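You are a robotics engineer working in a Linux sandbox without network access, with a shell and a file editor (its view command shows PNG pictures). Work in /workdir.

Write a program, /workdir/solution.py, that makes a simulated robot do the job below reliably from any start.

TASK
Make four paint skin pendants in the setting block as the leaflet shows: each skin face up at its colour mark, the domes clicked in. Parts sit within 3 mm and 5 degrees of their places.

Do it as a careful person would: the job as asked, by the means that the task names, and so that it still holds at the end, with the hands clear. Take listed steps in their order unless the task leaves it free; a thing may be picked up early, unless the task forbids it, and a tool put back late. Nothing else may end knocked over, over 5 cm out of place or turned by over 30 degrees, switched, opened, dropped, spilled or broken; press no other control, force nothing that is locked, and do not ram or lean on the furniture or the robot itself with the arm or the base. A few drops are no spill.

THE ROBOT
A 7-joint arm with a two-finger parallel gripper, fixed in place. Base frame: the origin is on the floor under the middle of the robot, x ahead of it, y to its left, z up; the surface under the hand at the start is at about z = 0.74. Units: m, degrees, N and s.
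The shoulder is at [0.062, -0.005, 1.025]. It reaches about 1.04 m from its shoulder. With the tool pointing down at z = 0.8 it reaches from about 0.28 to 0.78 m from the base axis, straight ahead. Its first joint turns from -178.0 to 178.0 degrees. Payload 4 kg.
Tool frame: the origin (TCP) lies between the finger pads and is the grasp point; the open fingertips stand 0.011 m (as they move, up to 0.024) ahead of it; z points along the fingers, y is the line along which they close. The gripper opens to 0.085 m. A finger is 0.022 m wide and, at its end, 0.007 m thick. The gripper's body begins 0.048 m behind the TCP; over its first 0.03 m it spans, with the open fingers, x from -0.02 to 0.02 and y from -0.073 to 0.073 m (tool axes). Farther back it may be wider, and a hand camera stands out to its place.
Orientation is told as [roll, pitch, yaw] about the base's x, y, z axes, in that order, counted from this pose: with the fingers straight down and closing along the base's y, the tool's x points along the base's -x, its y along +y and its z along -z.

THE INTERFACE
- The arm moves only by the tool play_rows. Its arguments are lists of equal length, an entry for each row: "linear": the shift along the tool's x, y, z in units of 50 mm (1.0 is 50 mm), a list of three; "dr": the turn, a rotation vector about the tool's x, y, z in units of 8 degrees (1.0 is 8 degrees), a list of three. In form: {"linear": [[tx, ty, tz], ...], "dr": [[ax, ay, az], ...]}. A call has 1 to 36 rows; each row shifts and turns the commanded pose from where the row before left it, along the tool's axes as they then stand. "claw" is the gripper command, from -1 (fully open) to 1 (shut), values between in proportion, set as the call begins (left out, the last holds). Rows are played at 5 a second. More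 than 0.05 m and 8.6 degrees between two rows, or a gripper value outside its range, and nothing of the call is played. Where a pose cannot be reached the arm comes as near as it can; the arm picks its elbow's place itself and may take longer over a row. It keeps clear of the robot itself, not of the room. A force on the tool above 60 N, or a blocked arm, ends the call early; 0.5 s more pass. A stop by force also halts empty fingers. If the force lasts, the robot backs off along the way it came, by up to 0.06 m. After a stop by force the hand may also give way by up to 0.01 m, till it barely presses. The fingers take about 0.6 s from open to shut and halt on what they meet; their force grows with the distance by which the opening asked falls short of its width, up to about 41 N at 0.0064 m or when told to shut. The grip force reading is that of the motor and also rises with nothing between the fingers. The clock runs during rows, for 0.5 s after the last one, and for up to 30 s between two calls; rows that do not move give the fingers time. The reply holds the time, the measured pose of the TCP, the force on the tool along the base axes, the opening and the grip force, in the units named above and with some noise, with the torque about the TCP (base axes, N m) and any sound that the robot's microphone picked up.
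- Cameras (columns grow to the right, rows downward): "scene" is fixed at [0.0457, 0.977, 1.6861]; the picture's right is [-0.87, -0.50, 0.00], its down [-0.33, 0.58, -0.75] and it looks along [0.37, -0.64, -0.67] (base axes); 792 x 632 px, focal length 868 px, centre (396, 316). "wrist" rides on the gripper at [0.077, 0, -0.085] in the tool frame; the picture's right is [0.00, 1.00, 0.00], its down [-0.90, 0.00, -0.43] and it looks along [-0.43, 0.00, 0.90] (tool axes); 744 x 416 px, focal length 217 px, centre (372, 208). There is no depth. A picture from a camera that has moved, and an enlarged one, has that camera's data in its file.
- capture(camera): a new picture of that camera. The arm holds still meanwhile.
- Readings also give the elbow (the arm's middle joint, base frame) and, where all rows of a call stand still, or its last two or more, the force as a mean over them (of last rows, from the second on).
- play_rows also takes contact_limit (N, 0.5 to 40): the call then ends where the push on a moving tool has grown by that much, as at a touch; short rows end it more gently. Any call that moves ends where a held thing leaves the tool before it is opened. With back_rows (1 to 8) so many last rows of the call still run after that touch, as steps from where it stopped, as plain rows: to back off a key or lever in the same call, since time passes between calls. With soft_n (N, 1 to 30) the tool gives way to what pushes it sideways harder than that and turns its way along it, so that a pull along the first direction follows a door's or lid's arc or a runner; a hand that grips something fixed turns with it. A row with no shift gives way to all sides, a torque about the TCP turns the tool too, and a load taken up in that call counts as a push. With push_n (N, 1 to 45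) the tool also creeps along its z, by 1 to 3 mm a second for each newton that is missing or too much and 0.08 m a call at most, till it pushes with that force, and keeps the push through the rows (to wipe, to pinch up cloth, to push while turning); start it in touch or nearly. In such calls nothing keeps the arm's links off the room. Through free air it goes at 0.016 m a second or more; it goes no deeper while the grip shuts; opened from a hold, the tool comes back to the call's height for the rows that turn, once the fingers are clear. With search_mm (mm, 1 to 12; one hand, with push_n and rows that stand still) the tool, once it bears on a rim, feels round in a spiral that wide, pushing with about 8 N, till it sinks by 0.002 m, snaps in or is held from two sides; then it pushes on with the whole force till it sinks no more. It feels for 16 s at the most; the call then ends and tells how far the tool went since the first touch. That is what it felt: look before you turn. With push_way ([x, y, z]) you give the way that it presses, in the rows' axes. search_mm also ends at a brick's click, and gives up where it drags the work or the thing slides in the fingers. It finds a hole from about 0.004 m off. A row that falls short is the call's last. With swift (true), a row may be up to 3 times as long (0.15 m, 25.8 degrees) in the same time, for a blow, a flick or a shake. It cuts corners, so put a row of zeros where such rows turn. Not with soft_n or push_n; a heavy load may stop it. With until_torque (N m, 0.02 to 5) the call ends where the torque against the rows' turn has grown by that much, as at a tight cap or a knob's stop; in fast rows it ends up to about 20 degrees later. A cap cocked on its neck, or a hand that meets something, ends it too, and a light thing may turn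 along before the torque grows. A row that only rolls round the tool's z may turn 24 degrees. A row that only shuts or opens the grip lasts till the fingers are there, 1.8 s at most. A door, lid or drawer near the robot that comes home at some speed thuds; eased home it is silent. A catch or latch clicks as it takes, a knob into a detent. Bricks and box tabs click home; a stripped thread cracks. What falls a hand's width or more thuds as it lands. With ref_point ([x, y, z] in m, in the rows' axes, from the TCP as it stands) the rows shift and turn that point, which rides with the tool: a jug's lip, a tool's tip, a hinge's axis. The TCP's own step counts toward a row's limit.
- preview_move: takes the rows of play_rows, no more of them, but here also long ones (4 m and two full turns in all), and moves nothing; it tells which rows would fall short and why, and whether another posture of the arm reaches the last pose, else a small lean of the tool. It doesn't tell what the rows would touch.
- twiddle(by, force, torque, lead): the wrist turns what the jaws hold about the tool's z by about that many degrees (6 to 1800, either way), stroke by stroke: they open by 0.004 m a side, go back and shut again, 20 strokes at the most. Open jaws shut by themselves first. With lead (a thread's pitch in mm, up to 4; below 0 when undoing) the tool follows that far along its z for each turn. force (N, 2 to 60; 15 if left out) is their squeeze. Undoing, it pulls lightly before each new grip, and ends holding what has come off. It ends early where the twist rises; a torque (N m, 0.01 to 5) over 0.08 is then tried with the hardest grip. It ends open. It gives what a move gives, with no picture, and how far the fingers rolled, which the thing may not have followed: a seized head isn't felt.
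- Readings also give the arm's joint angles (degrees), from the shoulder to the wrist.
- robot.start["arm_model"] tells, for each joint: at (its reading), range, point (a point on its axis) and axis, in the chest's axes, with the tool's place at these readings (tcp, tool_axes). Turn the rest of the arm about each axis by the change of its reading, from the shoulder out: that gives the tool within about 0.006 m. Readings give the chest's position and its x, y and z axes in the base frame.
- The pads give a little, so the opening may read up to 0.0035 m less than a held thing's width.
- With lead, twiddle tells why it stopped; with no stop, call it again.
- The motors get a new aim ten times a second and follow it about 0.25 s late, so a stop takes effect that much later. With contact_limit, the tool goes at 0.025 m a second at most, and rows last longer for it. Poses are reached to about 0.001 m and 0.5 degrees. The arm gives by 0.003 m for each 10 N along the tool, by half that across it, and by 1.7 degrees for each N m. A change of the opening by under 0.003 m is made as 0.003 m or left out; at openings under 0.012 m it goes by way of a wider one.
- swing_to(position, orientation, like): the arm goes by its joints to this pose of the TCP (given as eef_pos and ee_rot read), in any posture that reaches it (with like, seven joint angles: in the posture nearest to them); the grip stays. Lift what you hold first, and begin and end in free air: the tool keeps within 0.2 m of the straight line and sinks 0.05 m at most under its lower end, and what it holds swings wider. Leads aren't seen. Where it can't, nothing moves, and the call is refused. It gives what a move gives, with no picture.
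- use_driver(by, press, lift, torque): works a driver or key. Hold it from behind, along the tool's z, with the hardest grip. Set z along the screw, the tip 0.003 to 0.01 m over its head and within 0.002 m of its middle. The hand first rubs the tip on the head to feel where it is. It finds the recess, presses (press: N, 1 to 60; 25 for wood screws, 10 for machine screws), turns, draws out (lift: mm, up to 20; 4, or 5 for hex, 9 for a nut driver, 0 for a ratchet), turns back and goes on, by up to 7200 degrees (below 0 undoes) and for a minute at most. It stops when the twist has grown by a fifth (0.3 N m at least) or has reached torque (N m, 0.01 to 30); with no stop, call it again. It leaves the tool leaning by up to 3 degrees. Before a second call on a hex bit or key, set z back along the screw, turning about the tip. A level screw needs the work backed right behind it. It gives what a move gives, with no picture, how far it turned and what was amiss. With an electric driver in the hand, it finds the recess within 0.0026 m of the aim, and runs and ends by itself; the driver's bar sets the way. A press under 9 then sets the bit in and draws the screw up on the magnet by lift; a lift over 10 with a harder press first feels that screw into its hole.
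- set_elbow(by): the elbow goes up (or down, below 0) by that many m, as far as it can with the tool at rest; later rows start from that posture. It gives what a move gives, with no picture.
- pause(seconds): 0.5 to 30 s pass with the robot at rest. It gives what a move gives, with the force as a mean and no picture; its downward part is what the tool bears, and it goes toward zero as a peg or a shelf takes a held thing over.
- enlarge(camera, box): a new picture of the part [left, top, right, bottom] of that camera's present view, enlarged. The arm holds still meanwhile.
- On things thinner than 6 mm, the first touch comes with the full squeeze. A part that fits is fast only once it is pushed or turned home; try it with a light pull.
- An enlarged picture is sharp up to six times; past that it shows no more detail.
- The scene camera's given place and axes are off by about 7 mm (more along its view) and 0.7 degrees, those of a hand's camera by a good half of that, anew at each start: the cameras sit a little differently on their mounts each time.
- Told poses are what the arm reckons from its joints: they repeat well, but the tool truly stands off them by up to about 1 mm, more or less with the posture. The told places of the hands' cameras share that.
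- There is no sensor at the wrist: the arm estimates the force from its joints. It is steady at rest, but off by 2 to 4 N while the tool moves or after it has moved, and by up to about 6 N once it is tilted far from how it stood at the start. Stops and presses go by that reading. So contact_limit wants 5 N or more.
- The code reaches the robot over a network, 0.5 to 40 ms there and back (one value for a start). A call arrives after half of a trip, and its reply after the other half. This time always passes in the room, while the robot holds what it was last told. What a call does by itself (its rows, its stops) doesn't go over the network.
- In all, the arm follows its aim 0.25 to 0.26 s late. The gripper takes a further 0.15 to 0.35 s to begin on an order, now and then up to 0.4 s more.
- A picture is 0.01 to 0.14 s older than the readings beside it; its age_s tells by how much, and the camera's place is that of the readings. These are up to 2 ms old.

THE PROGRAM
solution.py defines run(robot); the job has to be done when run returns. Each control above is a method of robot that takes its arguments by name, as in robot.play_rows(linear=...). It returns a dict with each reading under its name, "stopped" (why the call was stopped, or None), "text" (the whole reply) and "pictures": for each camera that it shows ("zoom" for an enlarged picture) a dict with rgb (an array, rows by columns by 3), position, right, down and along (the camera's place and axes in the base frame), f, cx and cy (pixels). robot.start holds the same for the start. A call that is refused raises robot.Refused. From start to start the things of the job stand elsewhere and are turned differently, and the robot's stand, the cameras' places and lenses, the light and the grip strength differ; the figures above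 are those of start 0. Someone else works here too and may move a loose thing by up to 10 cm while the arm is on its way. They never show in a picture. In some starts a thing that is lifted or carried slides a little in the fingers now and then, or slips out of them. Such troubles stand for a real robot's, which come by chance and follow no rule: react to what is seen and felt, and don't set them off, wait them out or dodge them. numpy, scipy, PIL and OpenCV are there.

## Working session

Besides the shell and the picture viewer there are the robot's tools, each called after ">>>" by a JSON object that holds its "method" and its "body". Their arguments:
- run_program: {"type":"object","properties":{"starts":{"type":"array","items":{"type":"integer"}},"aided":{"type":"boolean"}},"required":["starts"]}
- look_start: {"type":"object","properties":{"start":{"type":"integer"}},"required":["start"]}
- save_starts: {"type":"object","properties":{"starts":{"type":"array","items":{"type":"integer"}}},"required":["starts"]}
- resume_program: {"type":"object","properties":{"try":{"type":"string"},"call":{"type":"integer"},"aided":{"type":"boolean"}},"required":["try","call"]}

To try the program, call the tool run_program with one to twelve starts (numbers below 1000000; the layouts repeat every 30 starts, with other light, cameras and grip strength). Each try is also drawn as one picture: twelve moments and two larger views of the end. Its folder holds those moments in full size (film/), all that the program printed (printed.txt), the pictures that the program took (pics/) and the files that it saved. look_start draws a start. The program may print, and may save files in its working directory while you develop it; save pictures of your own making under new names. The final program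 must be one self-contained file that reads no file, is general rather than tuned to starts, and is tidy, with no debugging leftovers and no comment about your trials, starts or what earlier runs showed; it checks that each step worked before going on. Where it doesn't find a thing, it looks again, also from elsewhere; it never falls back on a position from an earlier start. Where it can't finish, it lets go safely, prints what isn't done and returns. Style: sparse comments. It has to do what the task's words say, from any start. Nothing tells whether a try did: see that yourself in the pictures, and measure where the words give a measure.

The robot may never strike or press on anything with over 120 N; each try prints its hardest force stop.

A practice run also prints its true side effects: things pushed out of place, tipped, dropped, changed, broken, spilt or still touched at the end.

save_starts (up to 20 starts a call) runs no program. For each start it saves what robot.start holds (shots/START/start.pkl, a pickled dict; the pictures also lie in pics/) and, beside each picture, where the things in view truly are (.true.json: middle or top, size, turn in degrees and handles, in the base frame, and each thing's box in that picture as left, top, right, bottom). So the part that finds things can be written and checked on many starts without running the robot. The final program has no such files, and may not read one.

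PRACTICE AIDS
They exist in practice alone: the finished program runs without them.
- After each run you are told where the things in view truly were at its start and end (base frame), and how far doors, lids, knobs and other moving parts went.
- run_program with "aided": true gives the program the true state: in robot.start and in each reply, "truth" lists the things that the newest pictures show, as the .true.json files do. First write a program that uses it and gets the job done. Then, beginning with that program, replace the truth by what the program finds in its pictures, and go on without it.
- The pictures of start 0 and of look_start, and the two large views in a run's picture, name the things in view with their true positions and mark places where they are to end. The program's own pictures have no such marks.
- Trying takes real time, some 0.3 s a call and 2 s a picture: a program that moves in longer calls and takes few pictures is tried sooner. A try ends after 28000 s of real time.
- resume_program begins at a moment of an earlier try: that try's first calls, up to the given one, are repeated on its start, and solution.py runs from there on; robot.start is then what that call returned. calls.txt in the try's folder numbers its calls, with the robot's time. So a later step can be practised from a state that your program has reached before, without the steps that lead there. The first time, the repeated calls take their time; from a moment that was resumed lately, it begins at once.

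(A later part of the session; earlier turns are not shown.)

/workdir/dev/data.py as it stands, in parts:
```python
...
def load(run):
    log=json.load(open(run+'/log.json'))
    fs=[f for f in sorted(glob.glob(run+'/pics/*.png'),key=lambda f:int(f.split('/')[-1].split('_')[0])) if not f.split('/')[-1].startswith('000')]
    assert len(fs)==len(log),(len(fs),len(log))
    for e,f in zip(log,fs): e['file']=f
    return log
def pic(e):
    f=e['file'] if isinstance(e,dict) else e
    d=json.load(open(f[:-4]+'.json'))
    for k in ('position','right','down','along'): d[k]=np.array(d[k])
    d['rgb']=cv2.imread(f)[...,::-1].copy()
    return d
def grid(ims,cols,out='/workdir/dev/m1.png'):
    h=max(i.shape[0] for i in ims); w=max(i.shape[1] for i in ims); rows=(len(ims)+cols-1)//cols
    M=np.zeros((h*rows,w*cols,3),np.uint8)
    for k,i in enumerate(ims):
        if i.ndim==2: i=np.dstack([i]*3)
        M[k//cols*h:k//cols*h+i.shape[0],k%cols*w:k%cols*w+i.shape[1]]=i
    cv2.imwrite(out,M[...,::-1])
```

```bash
cd /workdir; ls runs | tail -5; ls runs/012_start0; ls runs/012_start0/pics | head -400 | tr '\n' ' ' | cut -c1-2500; echo; sed -n 1,140p runs/012_start0/printed.txt | cut -c1-170; cat dev/data.py dev/lib.py
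```

```text
011_start50
011_start53
011_start54
011_start57
012_start0
calls.txt
film
film.png
map.png
pics
printed.txt
solution.py
000_scene.json 000_scene.png 000_wrist.json 000_wrist.png 004_wrist.json 004_wrist.png 007_wrist.json 007_wrist.png 011_wrist.json 011_wrist.png 014_zoom.json 014_zoom.png 019_zoom.json 019_zoom.png 022_zoom.json 022_zoom.png 026_zoom.json 026_zoom.png 029_wrist.json 029_wrist.png 033_wrist.json 033_wrist.png 036_wrist.json 036_wrist.png 040_zoom.json 040_zoom.png 043_zoom.json 043_zoom.png 047_zoom.json 047_zoom.png 050_zoom.json 050_zoom.png 054_zoom.json 054_zoom.png 057_zoom.json 057_zoom.png 061_zoom.json 061_zoom.png 064_zoom.json 064_zoom.png 068_zoom.json 068_zoom.png 071_zoom.json 071_zoom.png 075_zoom.json 075_zoom.png 078_zoom.json 078_zoom.png 082_zoom.json 082_zoom.png 085_zoom.json 085_zoom.png 089_zoom.json 089_zoom.png 092_zoom.json 092_zoom.png 096_zoom.json 096_zoom.png 099_zoom.json 099_zoom.png 1000_zoom.json 1000_zoom.png 1001_zoom.json 1001_zoom.png 1004_zoom.json 1004_zoom.png 1019_zoom.json 1019_zoom.png 1020_zoom.json 1020_zoom.png 1024_zoom.json 1024_zoom.png 1027_zoom.json 1027_zoom.png 1030_zoom.json 1030_zoom.png 1034_zoom.json 1034_zoom.png 1039_zoom.json 1039_zoom.png 103_zoom.json 103_zoom.png 1042_zoom.json 1042_zoom.png 1045_zoom.json 1045_zoom.png 1049_zoom.json 1049_zoom.png 1055_zoom.json 1055_zoom.png 1058_zoom.json 1058_zoom.png 1059_zoom.json 1059_zoom.png 1062_zoom.json 1062_zoom.png 106_zoom.json 106_zoom.png 1077_zoom.json 1077_zoom.png 1078_zoom.json 1078_zoom.png 1082_zoom.json 1082_zoom.png 1088_zoom.json 1088_zoom.png 1091_zoom.json 1091_zoom.png 1092_zoom.json 1092_zoom.png 1093_zoom.json 1093_zoom.png 1097_zoom.json 1097_zoom.png 110_zoom.json 110_zoom.png 1112_zoom.json 1112_zoom.png 1113_zoom.json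 1113_zoom.png 1114_zoom.json 1114_zoom.png 1118_zoom.json 1118_zoom.png 1124_zoom.json 1124_zoom.png 1127_zoom.json 1127_zoom.png 1128_zoom.json 1128_zoom.png 1129_zoom.json 1129_zoom.png 1132_zoom.json 1132_zoom.png 113_zoom.json 113_zoom.png 1147_zoom.json 1147_zoom.png 1148_zoom.json 1148_zoom.png 1149_zoom.json 1149_zoom.png 1153_zoom.json 1153_zoom.png 1160_zoom.json 1160_zoom.png 1163_zoom.json 1163_zoom.png 1164_zoom.json 1164_zoom.png 1173_zoom.json 1173_zoom.png 1176_zoom.json 1176_zoom.png 1179_zoom.json 1179_zoom.png 117_zoom.json 117_zoom.png 1182_zoom.json 1182_zoom.png 1185_zoom.json 1185_zoom.png 1188_zoom.json 1188_zoom.png 1192_zoom.json 1192_zoom.png 1198_zoom.json 1198_zoom.png 1207_zoom.json 1207_zoom.png 120_zoom.json 120_zoom.png 1210_zoom.json 1210_zoom.png 1213_zoom.json 1213_zoom.png 1218

  17.0 #12 find_block [ 616.8  238.9  767.5 -178.7]
  25.9 #22 calibrate [ 0.4 -2.3  3.4] [0.1 0.2 0.1] [ 616.7  240.5  764.3 -178.6] hues [ -34.6 -149.8   23.2  134.1]
[ WARN:0@34.525] global loadsave.cpp:1063 imwrite_ Unsupported depth image for selected encoder is fallbacked to CV_8U.
  86.6 #82 survey 12 spots, boards [[142.0, 192.0], [150.0, 252.0]]
  95.6 #91 identify [ 565.2 -114.5] -> dome [ 565.5 -114.8  748.4] tilt 1.0 sc 0.71 sh 0.91 
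 104.8 #100 identify [ 590.2 -204.5] -> dome [ 591.2 -206.7  746.9] tilt 30.8 sc 0.51 sh 0.86 
 113.7 #109 identify [ 630.2 -112. ] -> dome [ 630.4 -112.1  748.5] tilt 1.1 sc 0.71 sh 0.91 
 122.8 #118 identify [562.2 -51. ] -> skin [563.  -51.8 758.5] tilt 0.7 sc 0.47 sh 0.98 hue -148 0.47
 132.2 #127 identify [559.2  11. ] -> skin [560.3   9.8 758.4] tilt 0.8 sc 0.45 sh 0.94 hue 130 0.38
 141.6 #136 identify [628.2 -48. ] -> skin [627.8 -49.2 758.5] tilt 0.8 sc 0.47 sh 0.97 hue 25 0.64
 150.2 #145 identify [ 677.5 -126.8] -> dome [ 677.6 -127.8  746.7] tilt 29.9 sc 0.55 sh 0.93 
 159.0 #154 identify [625.7  14.5] -> skin [625.4  12.6 758.4] tilt 0.7 sc 0.48 sh 0.95 hue -27 0.44
 170.2 #163 identify [526.3 354.6] -> tray [528.7 354.3 745.5] tilt 20.8 sc 0.65 sh 0.76 ptr 28.7
 170.2 #163 plan_grip tray lean 21 slant 0 spin -8 h 4.2
 176.4 #167 find_again tray [529.8 354.4 745.6] tilt 20.8 sc 0.72 sh 0.66 ptr 28.6  d [1.1 0.1 0.1]
 183.1 #173 find_again None  d 
 183.1 #174 find_again None  d 
pendant 1, tray: a tray cannot be made out in the fingers
 189.0 #176    ! stopped in row 15: the force on the tool changed by as much as was asked; the commanded pose now lies on the row's line, as far al [] [576.1 363.  775.7]
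 191.8 #179 set_aside [573.7 363.5 748.7]
 199.4 #189 identify [573.7 363.5] -> tray [575.4 362.6 748.7] tilt 0.4 sc 0.77 sh 0.89 ptr 28.3
 199.4 #189 plan_grip tray lean 0 slant 0 spin -6 h 4.2
 204.4 #193 find_again tray [575.3 362.7 748.8] tilt 0.3 sc 0.75 sh 0.83 ptr 28.1  d [-0.1  0.1  0.1]
 210.9 #199 find_again tray [576.4 363.8 798.2] tilt 0.5 sc 0.67 sh 0.63 ptr 28.2  d [1.2 0.7 0.8]
 210.9 #199 check_held base [ 1.8 -0.  26.4] axis [ 0.3 -0.2] gap 35.7
 215.7 #202 see_block True nest 0 [704.3 236.1 763.8] yaw -178.6
 215.7 #203 find_again tray [700.6 276.7 797. ] tilt 1.5 sc 0.72 sh 0.71 ptr -88.9  d [-0.1  1.  -1. ]
 215.7 #203 check_held base [ 0.8 -0.  27.5] axis [ 0.9 -1.3] gap 35.7
 217.9 #206 find_again tray [703.9 236.2 780.2] tilt 0.4 sc 0.69 sh 0.72 ptr -88.3  d [ 0.  -0.3  0.4]
 217.9 #206 check_held base [ 1.2 -0.1 27.1] axis [ 0.5 -1.2] gap 35.7
 225.0 #214 line_up [-0.4  0.4  0. ]
 228.0 #215    ! stopped in row 12: the force on the tool changed by as much as was asked; the commanded pose now lies on the row's line, as far al [] [704.3 238.4 790.9]
 232.8 #221 see_block True nest 0 [704.2 236.2 764. ] yaw -178.7
 232.8 #222 find_again None  d 
pendant 1, tray: the tray is not in its nest
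 243.4 #232 identify [704.2 236.2] -> tray [703.5 236.2 763.2] tilt 0.8 sc 0.76 sh 0.83 ptr -88.7
 243.4 #232 plan_grip tray lean 0 slant 0 spin -118 h 4.2
 250.5 #236 find_again tray [703.8 236.7 763.9] tilt 0.2 sc 0.80 sh 0.88 ptr -88.5  d [ 0.3  0.5 -0.1]
 256.3 #242 find_again tray [703.4 237.2 796.7] tilt 0.6 sc 0.67 sh 0.77 ptr -88.2  d [ 0.   0.1 -0.3]
 256.3 #242 check_held base [-0.6 -0.  27.4] axis [ 0.3 -0.5] gap 35.3
 258.4 #245 see_block True nest 0 [704.1 236.2 764. ] yaw -178.6
 258.4 #246 find_again tray [709.  275.5 797.2] tilt 0.4 sc 0.64 sh 0.70 ptr -88.7  d [-0.   0.  -0.1]
 258.4 #246 check_held base [-0.7  0.  27.5] axis [ 0.3 -0.6] gap 35.3
 260.7 #249 find_again tray [703.5 235.5 779.9] tilt 0.2 sc 0.63 sh 0.67 ptr -88.8  d [0. 0. 0.]
 260.7 #249 check_held base [-0.7  0.  27.5] axis [ 0.3 -0.4] gap 35.3
 262.6 #251 line_up [-0.2 -0.3 -0.7]
 265.7 #252    ! stopped in row 13: the force on the tool changed by as much as was asked; the commanded pose now lies on the row's line, as far al [] [703.3 235.3 790.7]
 270.4 #258 see_block True nest 0 [704.2 236.2 763.9] yaw -178.6
 270.4 #259 find_again None  d 
pendant 1, tray: the tray is not in its nest
 281.5 #269 identify [704.2 236.2] -> tray [703.3 234.9 763.2] tilt 0.7 sc 0.75 sh 0.84 ptr -88.6
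 281.5 #269 plan_grip tray lean 0 slant 0 spin 84 h 4.2
 288.1 #273 find_again None  d 
pendant 1, tray: a tray is no longer where it was
 298.3 #283 identify [703.3 234.9] -> tray [703.1 234.8 763.4] tilt 0.9 sc 0.75 sh 0.83 ptr -88.7
 298.3 #283 plan_grip tray lean 0 slant 0 spin -125 h 4.2
 305.4 #287 find_again tray [703.4 235.5 763.9] tilt 0.3 sc 0.79 sh 0.90 ptr -88.6  d [ 0.3  0.8 -0.1]
 311.2 #293 find_again tray [703.  235.7 797.4] tilt 0.8 sc 0.74 sh 0.73 ptr -88.2  d [-0.  -0.1  0.4]
 311.2 #293 check_held base [ 0.4 -0.  28.2] axis [0.6 0.7] gap 34.4
 313.4 #296 see_block True nest 0 [704.3 236.6 763.8] yaw -178.6
 313.4 #297 find_again tray [714.5 275.4 797.3] tilt 0.6 sc 0.71 sh 0.72 ptr -88.2  d [ 0.   0.2 -0.3]
 313.4 #297 check_held base [ 0.2  0.  28.5] axis [1.  0.6] gap 34.4
 315.6 #300 find_again tray [704.1 237.1 780.9] tilt 0.4 sc 0.71 sh 0.64 ptr -88.8  d [ 0.  0. -0.]
 315.6 #300 check_held base [ 0.2  0.  28.5] axis [1.1 0.8] gap 34.4
 322.8 #308 line_up [-0.1  0.6  1. ]
 325.8 #309    ! stopped in row 13: the force on the tool changed by as much as was asked; the commanded pose now lies on the row's line, as far al [] [704.8 237.8 792.3]
 330.6 #315 see_block True nest 0 [704.3 236.1 764. ] yaw -178.6
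 330.6 #316 find_again None  d 
pendant 1, tray: the tray is not in its nest
 341.4 #326 identify [704.3 236.1] -> tray [703.9 236.8 763.3] tilt 0.4 sc 0.76 sh 0.85 ptr -88.9
 341.4 #326 plan_grip tray lean 0 slant 0 spin -73 h 4.2
 346.9 #330 find_again tray [704.1 237.2 763.9] tilt 0.2 sc 0.80 sh 0.94 ptr -89.0  d [ 0.2  0.4 -0.1]
 352.8 #336 find_again tray [704.2 237.2 797.5] tilt 1.0 sc 0.77 sh 0.78 ptr -89.4  d [ 0.  -0.1  0. ]
 352.8 #336 check_held base [ 0.1  0.1 26.8] axis [0.8 0.7] gap 35.3
 354.9 #339 see_block True nest 0 [704.3 236.  763.9] yaw -178.6
 354.9 #340 find_again tray [679.4 267.2 797.7] tilt 0.2 sc 0.74 sh 0.79 ptr -88.7  d [ 0.1 -0.   0.1]
 354.9 #340 check_held base [ 0.2  0.  26.7] axis [0.7 0.9] gap 35.3
 357.3 #343 find_again tray [704.2 235.1 779.3] tilt 0.1 sc 0.75 sh 0.77 ptr -88.3  d [-0. -0. -0.]
 357.3 #343 check_held base [ 0.2  0.1 26.7] axis [0.7 0.7] gap 35.3
 364.4 #351 line_up [-0.5  0.  -0.7]
 367.4 #352    ! stopped in row 12: the force on the tool changed by as much as was asked; the commanded pose now lies on the row's line, as far al [] [704.  236.6 790.9]
 372.6 #358 see_block True nest 0 [704.4 236.  764. ] yaw -178.6
 372.6 #359 find_again None  d 
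pendant 1, tray: the tray is not in its nest
 383.5 #369 identify [704.4 236. ] -> tray [703.8 235.7 763.3] tilt 0.7 sc 0.75 sh 0.82 ptr -88.7
 383.5 #369 plan_grip tray lean 0 slant 0 spin -88 h 4.2
 389.7 #373 find_again tray [703.9 236.3 763.9] tilt 0.2 sc 0.85 sh 1.00 ptr -89.0  d [ 0.2  0.6 -0.1]
 395.8 #379 find_again tray [704.1 236.2 796.7] tilt 0.5 sc 0.77 sh 0.89 ptr -88.9  d [-0.   0.1 -0.4]
 395.8 #379 check_held base [-0.  -0.  27.2] axis [ 0.2 -0.3] gap 35.3
 397.8 #382 see_block True nest 0 [704.3 236.5 764. ] yaw -178.6
 397.8 #383 find_again tray [688.8 272.5 797.3] tilt 1.0 sc 0.76 sh 0.75 ptr -88.9  d [ 0.2 -0.3  0.3]
 397.8 #383 check_held base [ 0.3 -0.1 26.9] axis [ 1.2 -1. ] gap 35.3
 400.1 #386 find_again tray [704.2 236.5 779.1] tilt 1.3 sc 0.77 sh 0.78 ptr -88.7  d [-0.1 -0.   0. ]
 400.1 #386 check_held base [ 0.3  0.  26.9] axis [1.1 0.3] gap 35.3
 402.2 #388 line_up [-0.  0. -1.]
 405.0 #389    ! stopped in row 12: the force on the tool changed by as much as was asked; the commanded pose now lies on the row's line, as far al [] [704.  237.5 790.9]
 409.7 #395 see_block True nest 0 [704.4 236.  764. ] yaw -178.7
 409.7 #396 find_again None  d 
pendant 1, tray: the tray is not in its nest
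 420.1 #406 identify [704.4 236. ] -> tray [703.8 236.3 763.3] tilt 0.6 sc 0.75 sh 0.85 ptr -88.0
 420.1 #406 plan_grip tray lean 0 slant 0 spin -73 h 4.2
 426.0 #410 find_again tray [704.2 236.7 763.9] tilt 0.1 sc 0.79 sh 0.92 ptr -88.0  d [ 0.4  0.4 -0.1]
 431.9 #416 find_again tray [704.4 237.2 797.6] tilt 0.8 sc 0.76 sh 0.76 ptr -88.2  d [-0.  -0.   0.1]
 431.9 #416 check_held base [-0.1  0.1 26.6] axis [0.7 0.6] gap 35.3
 434.1 #419 see_block True nest 0 [704.3 236.2 763.7] yaw -178.7
 434.1 #420 find_again tray [680.4 268.2 797.1] tilt 0.2 sc 0.74 sh 0.77 ptr -89.1  d [-0.   0.1 -0.1]
 434.1 #420 check_held base [-0.2 -0.  26.6] axis [0.9 0.8] gap 35.3
 436.5 #423 find_again tray [704.4 236.5 778.8] tilt 0.3 sc 0.74 sh 0.75 ptr -88.4  d [-0.1  0.1 -0.2]
 436.5 #423 check_held base [-0.3  0.1 26.8] axis [1.1 0.6] gap 35.3
 443.8 #431 line_up [-0.3 -0.6 -1. ]
 446.4 #432    ! stopped in row 11: the force on the tool changed by as much as was asked; the commanded pose now lies on the row's line, as far al [] [704.1 235.9 790.4]
 451.1 #438 see_block True nest 0 [704.2 236.2 764.1] yaw -178.7
 451.1 #439 find_again None  d 
pendant 1, tray: the tray is not in its nest
 460.8 #449 identify [704.2 236.2] -> tray [703.6 235.1 763.2] tilt 0.6 sc 0.75 sh 0.83 ptr -88.1
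 460.8 #449 plan_grip tray lean 0 slant 0 spin -103 h 4.2
 467.7 #453 find_again tray [703.8 235.6 763.9] tilt 0.2 sc 0.84 sh 1.00 ptr -88.3  d [ 0.2  0.5 -0.1]
 473.7 #459 find_again tray [703.9 235.  797.8] tilt 1.7 sc 0.73 sh 0.73 ptr -88.6  d [ 0.1 -0.1  0.2]
 473.7 #459 check_held base [ 0.7 -0.1 26.3] axis [ 0.7 -1.6] gap 35.3
 476.2 #462 see_block True nest 1 [646.2 234.8 763.7] yaw -178.7
 476.2 #463 find_again tray [641.5 274.7 798.4] tilt 0.2 sc 0.75 sh 0.77 ptr -88.7  d [ 0.  -0.2  0.3]
 476.2 #463 check_held base [ 0.9 -0.1 26.1] axis [ 0.4 -1.6] gap 35.3
 478.5 #466 find_again tray [645.5 235.7 778.8] tilt 0.0 sc 0.73 sh 0.78 ptr -88.6  d [-0.   0.2 -0.2]
 478.5 #466 check_held base [ 0.7 -0.1 26.3] axis [ 0.6 -1.6] gap 35.3
 482.2 #470 line_up [ 0.3  0.1 -0.5]
 484.7 #471    ! stopped in row 10: the force on the tool changed by as much as was asked; the commanded pose now lies on the row's line, as far al [] [645.7 235.7 790.4]
 489.4 #477 see_block True nest 1 [646.3 234.9 763.9] yaw -178.7
 489.4 #478 find_again None  d 
pendant 2, tray: the tray is not in its nest
 500.2 #488 identify [646.3 234.9] -> tray [645.9 234.5 763.3] tilt 0.6 sc 0.75 sh 0.84 ptr -88.3
 500.2 #488 plan_grip tray lean 0 slant 0 spin -97 h 4.2
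 506.9 #492 find_again tray [646.2 235.  763.9] tilt 0.1 sc 0.85 sh 0.99 ptr -88.5  d [ 0.3  0.4 -0.1]
 512.7 #498 find_again tray [646.2 235.5 797.4] tilt 0.6 sc 0.77 sh 0.93 ptr -88.8  d [-0.3  1.  -0.2]
 512.7 #498 check_held base [-0.6  0.  27.7] axis [ 0.3 -0.6] gap 34.4
 514.7 #501 see_block True nest 1 [646.2 234.8 763.9] yaw -178.7
 514.7 #502 find_again tray [635.7 273.6 798.3] tilt 0.2 sc 0.79 sh 0.84 ptr -88.8  d [ 0.  -0.   0.1]
 514.7 #502 check_held base [-0.5  0.  27.7] axis [ 0.3 -0.6] gap 34.4
 517.0 #505 find_again tray [646.2 234.7 780.1] tilt 0.2 sc 0.76 sh 0.91 ptr -88.8  d [-0.  0. -0.]
 517.0 #505 check_held base [-0.6  0.  27.7] axis [ 0.3 -0.7] gap 34.4
 520.5 #509 line_up [0.2 0.1 0.4]
import json,glob,numpy as np,cv2
def load(run):
    log=json.load(open(run+'/log.json'))
    fs=[f for f in sorted(glob.glob(run+'/pics/*.png'),key=lambda f:int(f.split('/')[-1].split('_')[0])) if not f.split('/')[-1].startswith('000')]
    assert len(fs)==len(log),(len(fs),len(log))
    for e,f in zip(log,fs): e['file']=f
    return log
def pic(e):
    f=e['file'] if isinstance(e,dict) else e
    d=json.load(open(f[:-4]+'.json'))
    for k in ('position','right','down','along'): d[k]=np.array(d[k])
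    d['rgb']=cv2.imread(f)[...,::-1].copy()
    return d
def grid(ims,cols,out='/workdir/dev/m1.png'):
    h=max(i.shape[0] for i in ims); w=max(i.shape[1] for i in ims); rows=(len(ims)+cols-1)//cols
    M=np.zeros((h*rows,w*cols,3),np.uint8)
    for k,i in enumerate(ims):
        if i.ndim==2: i=np.dstack([i]*3)
        M[k//cols*h:k//cols*h+i.shape[0],k%cols*w:k%cols*w+i.shape[1]]=i
    cv2.imwrite(out,M[...,::-1])
import sys; sys.path.insert(0,'/workdir/dev')
from data import *
import pickle,time
for _f in sorted(glob.glob('/workdir/dev/src/*.py')): exec(compile(open(_f).read(),_f,'exec'))
np.set_printoptions(linewidth=200,suppress=True,precision=2)
def mkview(e,mount=np.zeros(6)): return View(pic(e),np.array(e['p']),e['gap'],mount)
def tr(T): return T['things'] if isinstance(T,dict) else T
RUNS=sorted(glob.glob('/workdir/runs/01[01]_*'))
def draw(v,uv,w=None,col=(255,0,0),im=None):
    im=v.rgb.astype(np.uint8) if im is None else im
    for i,p in enumerate(uv):
        if w is None or w[i]>0: cv2.circle(im,tuple(np.round((p-.5)*8).astype(int).tolist()),8,col,-1,cv2.LINE_AA,3)
    return im
```

View /workdir/start0/pics/000_scene.png

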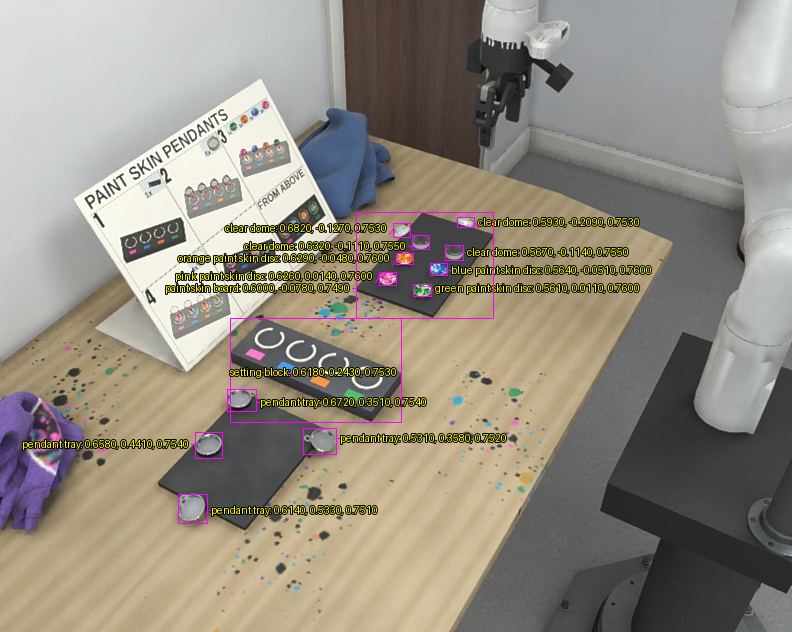

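```bash
cd /workdir/dev; cat > t15.py <<'E'
from lib import *
ims=[]
for n in (174,223,274,317,207,1456):
    f='/workdir/runs/012_start0/pics/%03d_zoom.png'%n
    d=pic(f); ims.append(d['rgb']); print(n,d['f'],d['rgb'].shape)
grid(ims,2)
E
python t15.py; grep -n "" /workdir/runs/012_start0/printed.txt | sed -n 330,480p | cut -c1-150 | grep -v "see_block\|check_held\|line_up\|stopped in row"
```

```text
334:1071.1 #1053 find_again tray [646.  234.7 764.5] tilt 14.9 sc 0.74 sh 0.57 ptr -86.6  d [-0.4  0.1  0.9]
335:1071.1 #1054 find_again skin [647.2 234.5 767.4] tilt 2.9 sc 0.73 sh 0.87 hue 0 0.00  d [ 1.2 -0.3 -0.3]
336:1071.1 #1054 set_skin =========== done 1
337:1071.1 #1054 plan_grip skin lean 1 slant 0 spin -3 h -0.7
338:1076.2 #1058 find_again skin [628.1 -49.2 758.5] tilt 0.5 sc 0.56 sh 0.97 hue 25 0.64  d [ 0.3  0.  -0. ]
339:1082.4 #1064 find_again skin [628.8 -49.9 802.8] tilt 1.3 sc 0.63 sh 0.93 hue 25 0.64  d [ 0.4 -0.2  0.9]
342:1086.0 #1068 find_again tray [588.4 234.1 762.3] tilt 4.3 sc 0.75 sh 0.62 ptr -91.5  d [-0.   0.8 -1.5]
343:1086.0 #1069 find_again skin [552.  218.  803.9] tilt 3.9 sc 0.55 sh 0.98 hue 25 0.64  d [ 0.6  0.4 -0. ]
345:1088.3 #1072 find_again skin [587.  232.7 785.4] tilt 3.0 sc 0.53 sh 0.93 hue 25 0.64  d [-0.8 -0.3 -0.3]
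350:1101.5 #1088 find_again tray [587.9 233.1 763.2] tilt 1.3 sc 0.74 sh 0.81 ptr -89.1  d [-0.3  0.1 -0.7]
351:1101.5 #1089 find_again skin [588.8 234.  771.7] tilt 4.3 sc 0.77 sh 0.80 hue 0 0.00  d [0.8 0.9 5.3]
352:1101.5 #1089 set_skin =========== done 2
353:1101.5 #1089 plan_grip skin lean 1 slant 0 spin -2 h -0.7
354:1106.3 #1093 find_again skin [560.5   9.9 758.4] tilt 1.1 sc 0.50 sh 0.92 hue 130 0.38  d [0.2 0.1 0.1]
355:1112.4 #1099 find_again skin [561.   10.7 802.2] tilt 1.7 sc 0.58 sh 0.98 hue 130 0.38  d [0.6 0.1 0.6]
358:1115.6 #1103 find_again None  d 
359:pendant 4, skin: a tray has left its nest
361:1123.9 #1108 set_aside [573.7 363.5 748.7]
362:1131.8 #1118 identify [573.7 363.5] -> skin [572.3 363.9 748.4] tilt 0.6 sc 0.48 sh 0.95 hue 129 0.34
363:1140.4 #1127 identify [609.2 532. ] -> tray [610.  531.2 745.2] tilt 20.5 sc 0.73 sh 0.84 ptr -15.9
364:1140.4 #1127 plan_grip tray lean 15 slant 24 spin 10 h 4.2
365:1145.8 #1131 find_again tray [610.5 530.9 745.2] tilt 20.5 sc 0.82 sh 0.57 ptr -16.1  d [ 0.5 -0.3  0. ]
366:1152.5 #1137 find_again tray [608.8 530.9 799.8] tilt 20.9 sc 0.72 sh 0.74 ptr -15.4  d [0.4 0.4 0.6]
369:1161.4 #1142 set_aside [477.7 491.5 740. ]
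370:1169.8 #1152 identify [477.7 491.5] -> tray [477.1 490.8 739.4] tilt 0.4 sc 0.78 sh 0.94 ptr -2.7
371:1169.8 #1152 plan_grip tray lean 0 slant 0 spin -58 h 4.2
372:1175.6 #1156 find_again tray [477.  491.4 740. ] tilt 0.1 sc 0.80 sh 0.95 ptr -2.6  d [-0.1  0.6 -0. ]
373:1182.3 #1162 find_again tray [476.8 491.  797.3] tilt 0.4 sc 0.78 sh 0.94 ptr -2.6  d [-0.  -0.  -0.3]
376:1186.2 #1166 find_again tray [532.9 271.7 797.3] tilt 0.6 sc 0.71 sh 0.70 ptr -88.5  d [ 0.  0. -0.]
378:1188.5 #1169 find_again tray [529.7 231.8 780.3] tilt 0.6 sc 0.70 sh 0.73 ptr -88.5  d [-0. -0.  0.]
383:1202.8 #1185 find_again None  d 
384:pendant 4, tray: the tray is not in its nest
385:1214.2 #1195 identify [530.5 232.2] -> dome [530.7 231.  765.9] tilt 5.5 sc 0.42 sh 0.63 
386:pendant 4, tray: no tray is to be found
387:pendant 4, tray: no tray is to be found
388:pendant 4, tray: no tray is to be found
389:pendant 4, tray: no tray is to be found
390:1445.3 #1364 plan_grip dome lean 5 slant 0 spin 4 h 3.3
391:1450.8 #1368 find_again dome [532.3 234.4 765.9] tilt 5.4 sc 0.46 sh 0.63   d [ 1.6  3.4 -0. ]
392:1457.5 #1374 find_again None  d 
393:1457.5 #1375 find_again dome [534.2 231.  804.3] tilt 14.1 sc 0.46 sh 0.70   d [ 1.5 -2.1  6.8]
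396:1465.0 #1380 set_aside [445.7 235.5 740. ]
397:1473.2 #1390 identify [445.7 235.5] -> tray [441.8 234.4 749.3] tilt 0.6 sc 0.73 sh 0.84 ptr -98.1
398:1473.2 #1390 plan_grip dome lean 0 slant 0 spin 3 h 3.3
399:1479.5 #1394 find_again dome [ 630.8 -112.   748.7] tilt 0.0 sc 0.79 sh 1.00   d [0.4 0.  0. ]
400:1485.9 #1400 find_again dome [ 631.1 -112.3  797.6] tilt 0.2 sc 0.64 sh 0.93   d [-0.1  0.1 -0.7]
403:1489.9 #1404 find_again tray [646.7 234.8 764.6] tilt 9.9 sc 0.73 sh 0.59 ptr -87.9  d [0.1 0.5 1.1]
404:1489.9 #1405 find_again dome [608.4 219.9 797.6] tilt 4.6 sc 0.58 sh 0.71   d [0.4 0.4 0.2]
406:1492.2 #1408 find_again dome [646.3 234.8 788.6] tilt 7.2 sc 0.65 sh 0.71   d [ 0.2 -0.3  0.2]
411:1509.7 #1424 find_again tray [645.8 233.4 763.3] tilt 7.9 sc 0.72 sh 0.65 ptr -85.3  d [-0.9 -0.8 -0.2]
412:1509.7 #1425 find_again dome [647.6 235.1 773.5] tilt 16.0 sc 0.78 sh 0.94   d [1.8 1.8 4.2]
413:1509.7 #1425 set_dome =========== done 1
415:1512.4 #1429 find_again tray [645.8 233.8 763.7] tilt 5.9 sc 0.71 sh 0.65 ptr -85.5  d [-0.5 -0.9  0.1]
417:1522.9 #1439    !  ['heard: snap'] [646.7 234.  805.5] [-5.4, -0.2, 19.2] 0.0
418:1525.0 #1441 click =========== done 1
419:1525.0 #1441 plan_grip dome lean 0 slant 0 spin -3 h 3.3
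420:1530.1 #1445 find_again dome [ 565.9 -114.8  748.7] tilt 0.1 sc 0.77 sh 0.98   d [ 0.3 -0.   0. ]
421:1536.4 #1451 find_again dome [ 566.5 -115.   797.9] tilt 0.3 sc 0.67 sh 0.80   d [ 0. -0.  0.]
424:1540.7 #1455 find_again tray [588.5 233.1 763.5] tilt 1.0 sc 0.73 sh 0.82 ptr -89.3  d [-0.3  0.3 -0.4]
425:1540.7 #1456 find_again dome [548.7 223.3 796.3] tilt 4.5 sc 0.56 sh 0.76   d [-0.6  0.  -2. ]
427:1543.0 #1459 find_again dome [587.7 233.7 788.4] tilt 5.1 sc 0.66 sh 0.73   d [0.6 0.1 1.8]
432:1554.2 #1471 find_again tray [588.3 232.9 763.9] tilt 5.1 sc 0.73 sh 0.72 ptr -86.8  d [-0.4  0.2  0.3]
433:1554.2 #1472 find_again dome [590.1 234.2 774.5] tilt 11.9 sc 0.78 sh 0.86   d [1.7 1.3 4.6]
434:1554.2 #1472 set_dome =========== done 2
436:1556.3 #1476 find_again tray [588.3 232.9 764. ] tilt 5.8 sc 0.72 sh 0.72 ptr -86.6  d [-0.5  0.1  0.3]
438:1566.4 #1486    !  ['heard: snap'] [589.1 233.4 805.6] [-5.4, -2.1, 21.5] 0.0
439:1568.5 #1488 click =========== done 2
441:1570.2 #1492 find_again tray [647.5 234.3 763.6] tilt 1.4 sc 0.78 sh 0.79 ptr -89.1  d [ 1.1  0.1 -0. ]
442:1570.2 #1492 final_check =========== done 1
444:1572.5 #1496 find_again tray [589.9 233.5 763.7] tilt 1.7 sc 0.79 sh 0.79 ptr -89.8  d [ 1.   0.6 -0.2]
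445:1572.5 #1496 final_check =========== done 2
446:Not done: pendant 1 lacks tray, skin, dome, click, final check
447:Not done: pendant 4 lacks tray, skin, dome, click, final check
448:1573.7 #1497 end, real 654 sTraceback (most recent call last):
  File "/workdir/dev/t15.py", line 5, in <module>
    d=pic(f); ims.append(d['rgb']); print(n,d['f'],d['rgb'].shape)
  File "/workdir/dev/data.py", line 10, in pic
    d=json.load(open(f[:-4]+'.json'))
                ~~~~^^^^^^^^^^^^^^^^
FileNotFoundError: [Errno 2] No such file or directory: '/workdir/runs/012_start0/pics/174_zoom.json'
```

```bash
cd /workdir/dev; sed -n 170,182p ../runs/012_start0/calls.txt | cut -c1-140; ls ../runs/012_start0/pics | grep png | sort -n | awk -F_ '$1>165 && $1<330' | tr '\n' ' '; tail -3 ../runs/012_start0/calls.txt | cut -c1-100;  ls ../runs/012_start0/pics | sort -n | tail -3; grep -c "enlarge\|capture" ../runs/012_start0/calls.txt; ls ../runs/012_start0/pics | grep -c png
```

```text
170 180.6 s play_rows
171 182.1 s play_rows
172 183.1 s pause
173 183.1 s enlarge
174 183.4 s enlarge
175 185.5 s play_rows
176 189.0 s play_rows
177 190.1 s play_rows
178 191.1 s play_rows
179 191.8 s play_rows
180 192.9 s play_rows
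181 193.8 s play_rows
182 194.8 s pause
168_zoom.png 172_zoom.png 175_zoom.png 178_zoom.png 182_zoom.png 185_zoom.png 188_zoom.png 193_zoom.png 200_zoom.png 201_zoom.png 211_zoom.png 214_zoom.png 217_zoom.png 222_zoom.png 228_zoom.png 232_zoom.png 233_zoom.png 236_zoom.png 252_zoom.png 253_zoom.png 257_zoom.png 261_zoom.png 264_zoom.png 268_zoom.png 275_zoom.png 278_zoom.png 279_zoom.png 282_zoom.png 292_zoom.png 293_zoom.png 297_zoom.png 300_zoom.png 304_zoom.png 308_zoom.png 312_zoom.png 315_zoom.png 319_zoom.png 323_zoom.png 329_zoom.png 1495 1572.5 s enlarge
1496 1572.6 s enlarge
1497 1573.7 s play_rows
1562_zoom.png
1563_zoom.json
1563_zoom.png
392
394
```

```bash
cd /workdir/dev; cat >> data.py <<'E'
def picfiles(run):
    calls=[int(l.split()[0]) for l in open(run+'/calls.txt') if l.split()[-1] in('enlarge','capture')]
    fs=[f for f in sorted(glob.glob(run+'/pics/*.png'),key=lambda f:int(f.split('/')[-1].split('_')[0])) if not f.split('/')[-1].startswith('000')]
    assert len(fs)==len(calls),(len(fs),len(calls))
    return dict(zip(calls,fs))
E
cat > t15.py <<'E'
from lib import *
P=picfiles('/workdir/runs/012_start0')
ims=[]
for n in (173,222,273,206,1459,1472):
    d=pic(P[n]); ims.append(d['rgb']); print(n,d['f'],d['rgb'].shape)
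grid(ims,2)
E
python t15.py
```

```text
173 959.8 (416, 744, 3)
222 980.6 (416, 744, 3)
273 1186.4 (416, 744, 3)
206 1037.0 (416, 744, 3)
1459 1202.9 (416, 744, 3)
1472 1037.0 (416, 744, 3)
```

View /workdir/dev/m1.png

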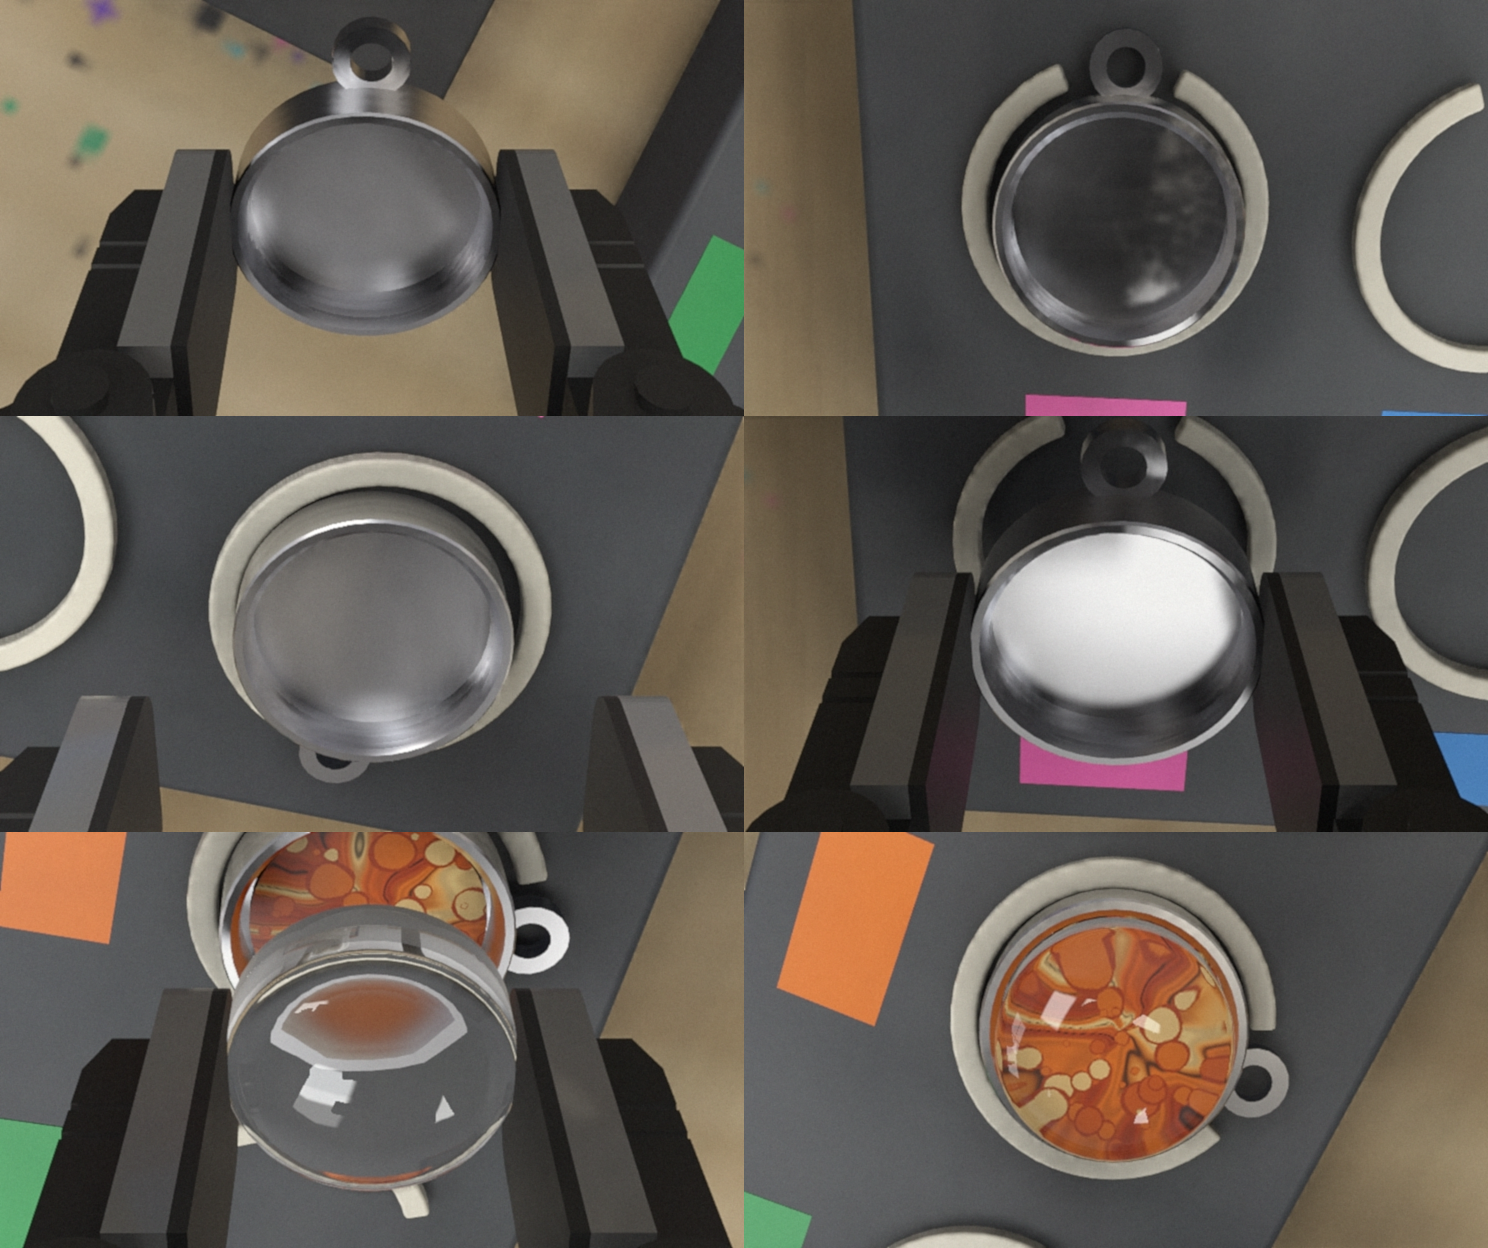

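```bash
cd /workdir/dev; cat t10.py; cat t1.py | head -40; cat ../runs/012_start0/pics/000_wrist.json; echo; python - <<'E'
import json
T=json.load(open('/workdir/shots/0/pics/000_scene.true.json'))
for t in (T['things'] if isinstance(T,dict) else T): print(t)
E
```

```text
from t1 import *
import lib
sel=eval(sys.argv[1]); ims=[]; t0=time.time(); n=0; st={}
rng=np.random.default_rng(0)
for name in ('tray','dome','skin'):
  for run,t,es in groups(name):
    if name=='skin' and n%4: n+=1; continue
    V=[mkview(es[k],M[run]) for k in sel]; n+=1
    c=np.array(t['centre'])
    mid=at_height(c+rng.normal(0,.002,3),.756)
    P=best_matches(V,mid,0.012,[resting_guess(K) for K in (TRAY,SKIN,DOME)])
    p=[p for p in P if p.kind.name==name][0]; t1=p.tilt
    P=[q.polished(V) for q in P]; p=[p for p in P if p.kind.name==name][0]
    err=np.linalg.norm(p.base+p.axis*{'tray':4.8,'dome':6.5,'skin':1}[name]*MM-c)*1e3-(4 if name=='tray' else 0)
    st.setdefault(name,[]).append([q.score for q in P]+[q.share for q in P]+[p.tilt-t.get('tilt',0),err])
    if abs(p.tilt-t.get('tilt',0))>2.5 or abs(err)>2 or max(P,key=lambda q:q.score*q.share) is not p:
        print(run[-2:],name,t.get('tilt'),'%.0f %.1f err %.1f'%(t1,p.tilt,err),np.array([q.score for q in P]),np.array([q.share for q in P]))
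        for v in V[:2]:
            o=p.kind.outline(p.base,p.axis,v); ims.append(cv2.resize(draw(v,o[0],o[3]),None,fx=.6,fy=.6,interpolation=cv2.INTER_AREA))
print((time.time()-t0)/n)
for k,a in st.items():
    print(k,len(a)); print(np.percentile(a,[0,10,50,90,100],axis=0))
if ims: grid(ims[:16],4)
from lib import *
M=pickle.load(open('mounts2.pkl','rb'))
def groups(name):
    for run in RUNS:
        L=[e for e in load(run) if e['tag']=='part']
        for i in range(0,len(L),3):
            if name in L[i]['thing']['name']: yield run,L[i]['thing'],L[i:i+3]
def circ(view,c,axis,r,n=72):
    a=(np.arange(n)[:,None]+.5)*2*np.pi/n
    f=unit(np.cross(view.axes[:,0],axis)); rad=np.cos(a)*f+np.sin(a)*np.cross(axis,f)
    uv,nr=view.trace(c+r*rad,np.cross(axis,rad))
    return uv,nr,(rad*unit(view.eye-c-r*rad)).sum(1)
if __name__=='__main__':
  res=[];ims=[]
  for run,t,es in groups('tray'):
    if t.get('tilt',0)>1: continue
    V=[mkview(e,M[run]) for e in es]
    c=np.array(t['centre'])-0.004*towards(t['yaw']+90)
    def outline(x,v):
        ax=axis_of(x[3:5]); o=[]
        a=circ(v,x[:3],ax,x[5]); b=circ(v,x[:3],ax,x[6]); d=circ(v,x[:3]-x[7]*ax,ax,x[8])
        return np.vstack([a[0],b[0],d[0]]),np.vstack([a[1],b[1],d[1]]),np.zeros(216),np.r_[np.ones(144),d[2]>.15]
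    x0=np.r_[c[:2],c[2]+.0047,0,0,.018,.0164,.0096,.018]
    x,s=fit_edges(V,outline,x0,[MM,MM,MM,.02,.02,1e-6,1e-6,1e-6,1e-6],(12,8,5))
    x,s=fit_edges(V,outline,x,[MM,MM,MM,.02,.02,MM,MM,MM,MM],(5,4,3,2,2))
    print(run[-8:],t['centre'][2],(x[:2]-c[:2])*1e3,'%.2f'%(x[2]*1e3),np.degrees(x[3:5]),x[5:]*1e3,'%.2f'%s)
    if len(ims)<6:
        for v in V[:2]: o=outline(x,v); ims.append(draw(v,o[0],o[3]))
  grid(ims,2)
{"position": [0.4124, -0.0863, 1.1197], "right": [0.0008, 1.0, 0.0016], "down": [0.9038, -0.0014, 0.4281], "along": [0.4281, 0.0011, -0.9038], "f": 216.9, "cx": 372.0, "cy": 208.0, "age_s": 0.022}
{'name': 'setting block', 'centre': [0.618, 0.243, 0.753], 'size': [0.25, 0.09, 0.027], 'yaw': -179.0, 'tilt': 0, 'foot_top_z': [0.74, 0.767], 'box': [230, 318, 401, 422]}
{'name': 'pendant tray', 'centre': [0.531, 0.358, 0.752], 'size': [0.036, 0.044, 0.01], 'yaw': -64.0, 'tilt': 21, 'foot_top_z': [0.738, 0.766], 'box': [303, 428, 336, 454]}
{'name': 'pink paint skin disc', 'centre': [0.626, 0.014, 0.76], 'size': [0.029, 0.029, 0.002], 'yaw': -87.0, 'tilt': 0, 'foot_top_z': [0.759, 0.761], 'box': [379, 272, 396, 285]}
{'name': 'pendant tray', 'centre': [0.672, 0.351, 0.754], 'size': [0.036, 0.044, 0.01], 'yaw': 156.0, 'tilt': 0, 'foot_top_z': [0.749, 0.758], 'box': [227, 389, 256, 411]}
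{'name': 'blue paint skin disc', 'centre': [0.564, -0.051, 0.76], 'size': [0.029, 0.029, 0.002], 'yaw': -87.0, 'tilt': 0, 'foot_top_z': [0.759, 0.761], 'box': [430, 263, 447, 275]}
{'name': 'pendant tray', 'centre': [0.658, 0.441, 0.754], 'size': [0.036, 0.044, 0.01], 'yaw': -149.0, 'tilt': 0, 'foot_top_z': [0.749, 0.758], 'box': [195, 432, 222, 458]}
{'name': 'orange paint skin disc', 'centre': [0.629, -0.048, 0.76], 'size': [0.029, 0.029, 0.002], 'yaw': -87.0, 'tilt': 0, 'foot_top_z': [0.759, 0.761], 'box': [396, 253, 413, 264]}
{'name': 'pendant tray', 'centre': [0.614, 0.533, 0.751], 'size': [0.036, 0.044, 0.01], 'yaw': -108.0, 'tilt': 20, 'foot_top_z': [0.738, 0.763], 'box': [178, 494, 207, 523]}
{'name': 'green paint skin disc', 'centre': [0.561, 0.011, 0.76], 'size': [0.029, 0.029, 0.002], 'yaw': -87.0, 'tilt': 0, 'foot_top_z': [0.759, 0.761], 'box': [413, 284, 431, 296]}
{'name': 'clear dome', 'centre': [0.567, -0.114, 0.755], 'size': [0.03, 0.03, 0.013], 'yaw': -87.0, 'tilt': 0, 'foot_top_z': [0.749, 0.762], 'box': [445, 245, 463, 260]}
{'name': 'clear dome', 'centre': [0.593, -0.209, 0.753], 'size': [0.03, 0.03, 0.013], 'yaw': 169.0, 'tilt': 31, 'foot_top_z': [0.738, 0.768], 'box': [457, 217, 474, 227]}
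{'name': 'clear dome', 'centre': [0.632, -0.111, 0.755], 'size': [0.03, 0.03, 0.013], 'yaw': -87.0, 'tilt': 0, 'foot_top_z': [0.749, 0.762], 'box': [412, 235, 429, 249]}
{'name': 'clear dome', 'centre': [0.682, -0.127, 0.753], 'size': [0.03, 0.03, 0.013], 'yaw': 104.0, 'tilt': 30, 'foot_top_z': [0.738, 0.767], 'box': [393, 223, 410, 237]}
{'name': 'paint skin board', 'centre': [0.6, -0.078, 0.749], 'size': [0.25, 0.145, 0.019], 'yaw': -87.0, 'tilt': 0, 'foot_top_z': [0.74, 0.759], 'box': [356, 212, 493, 318]}
```

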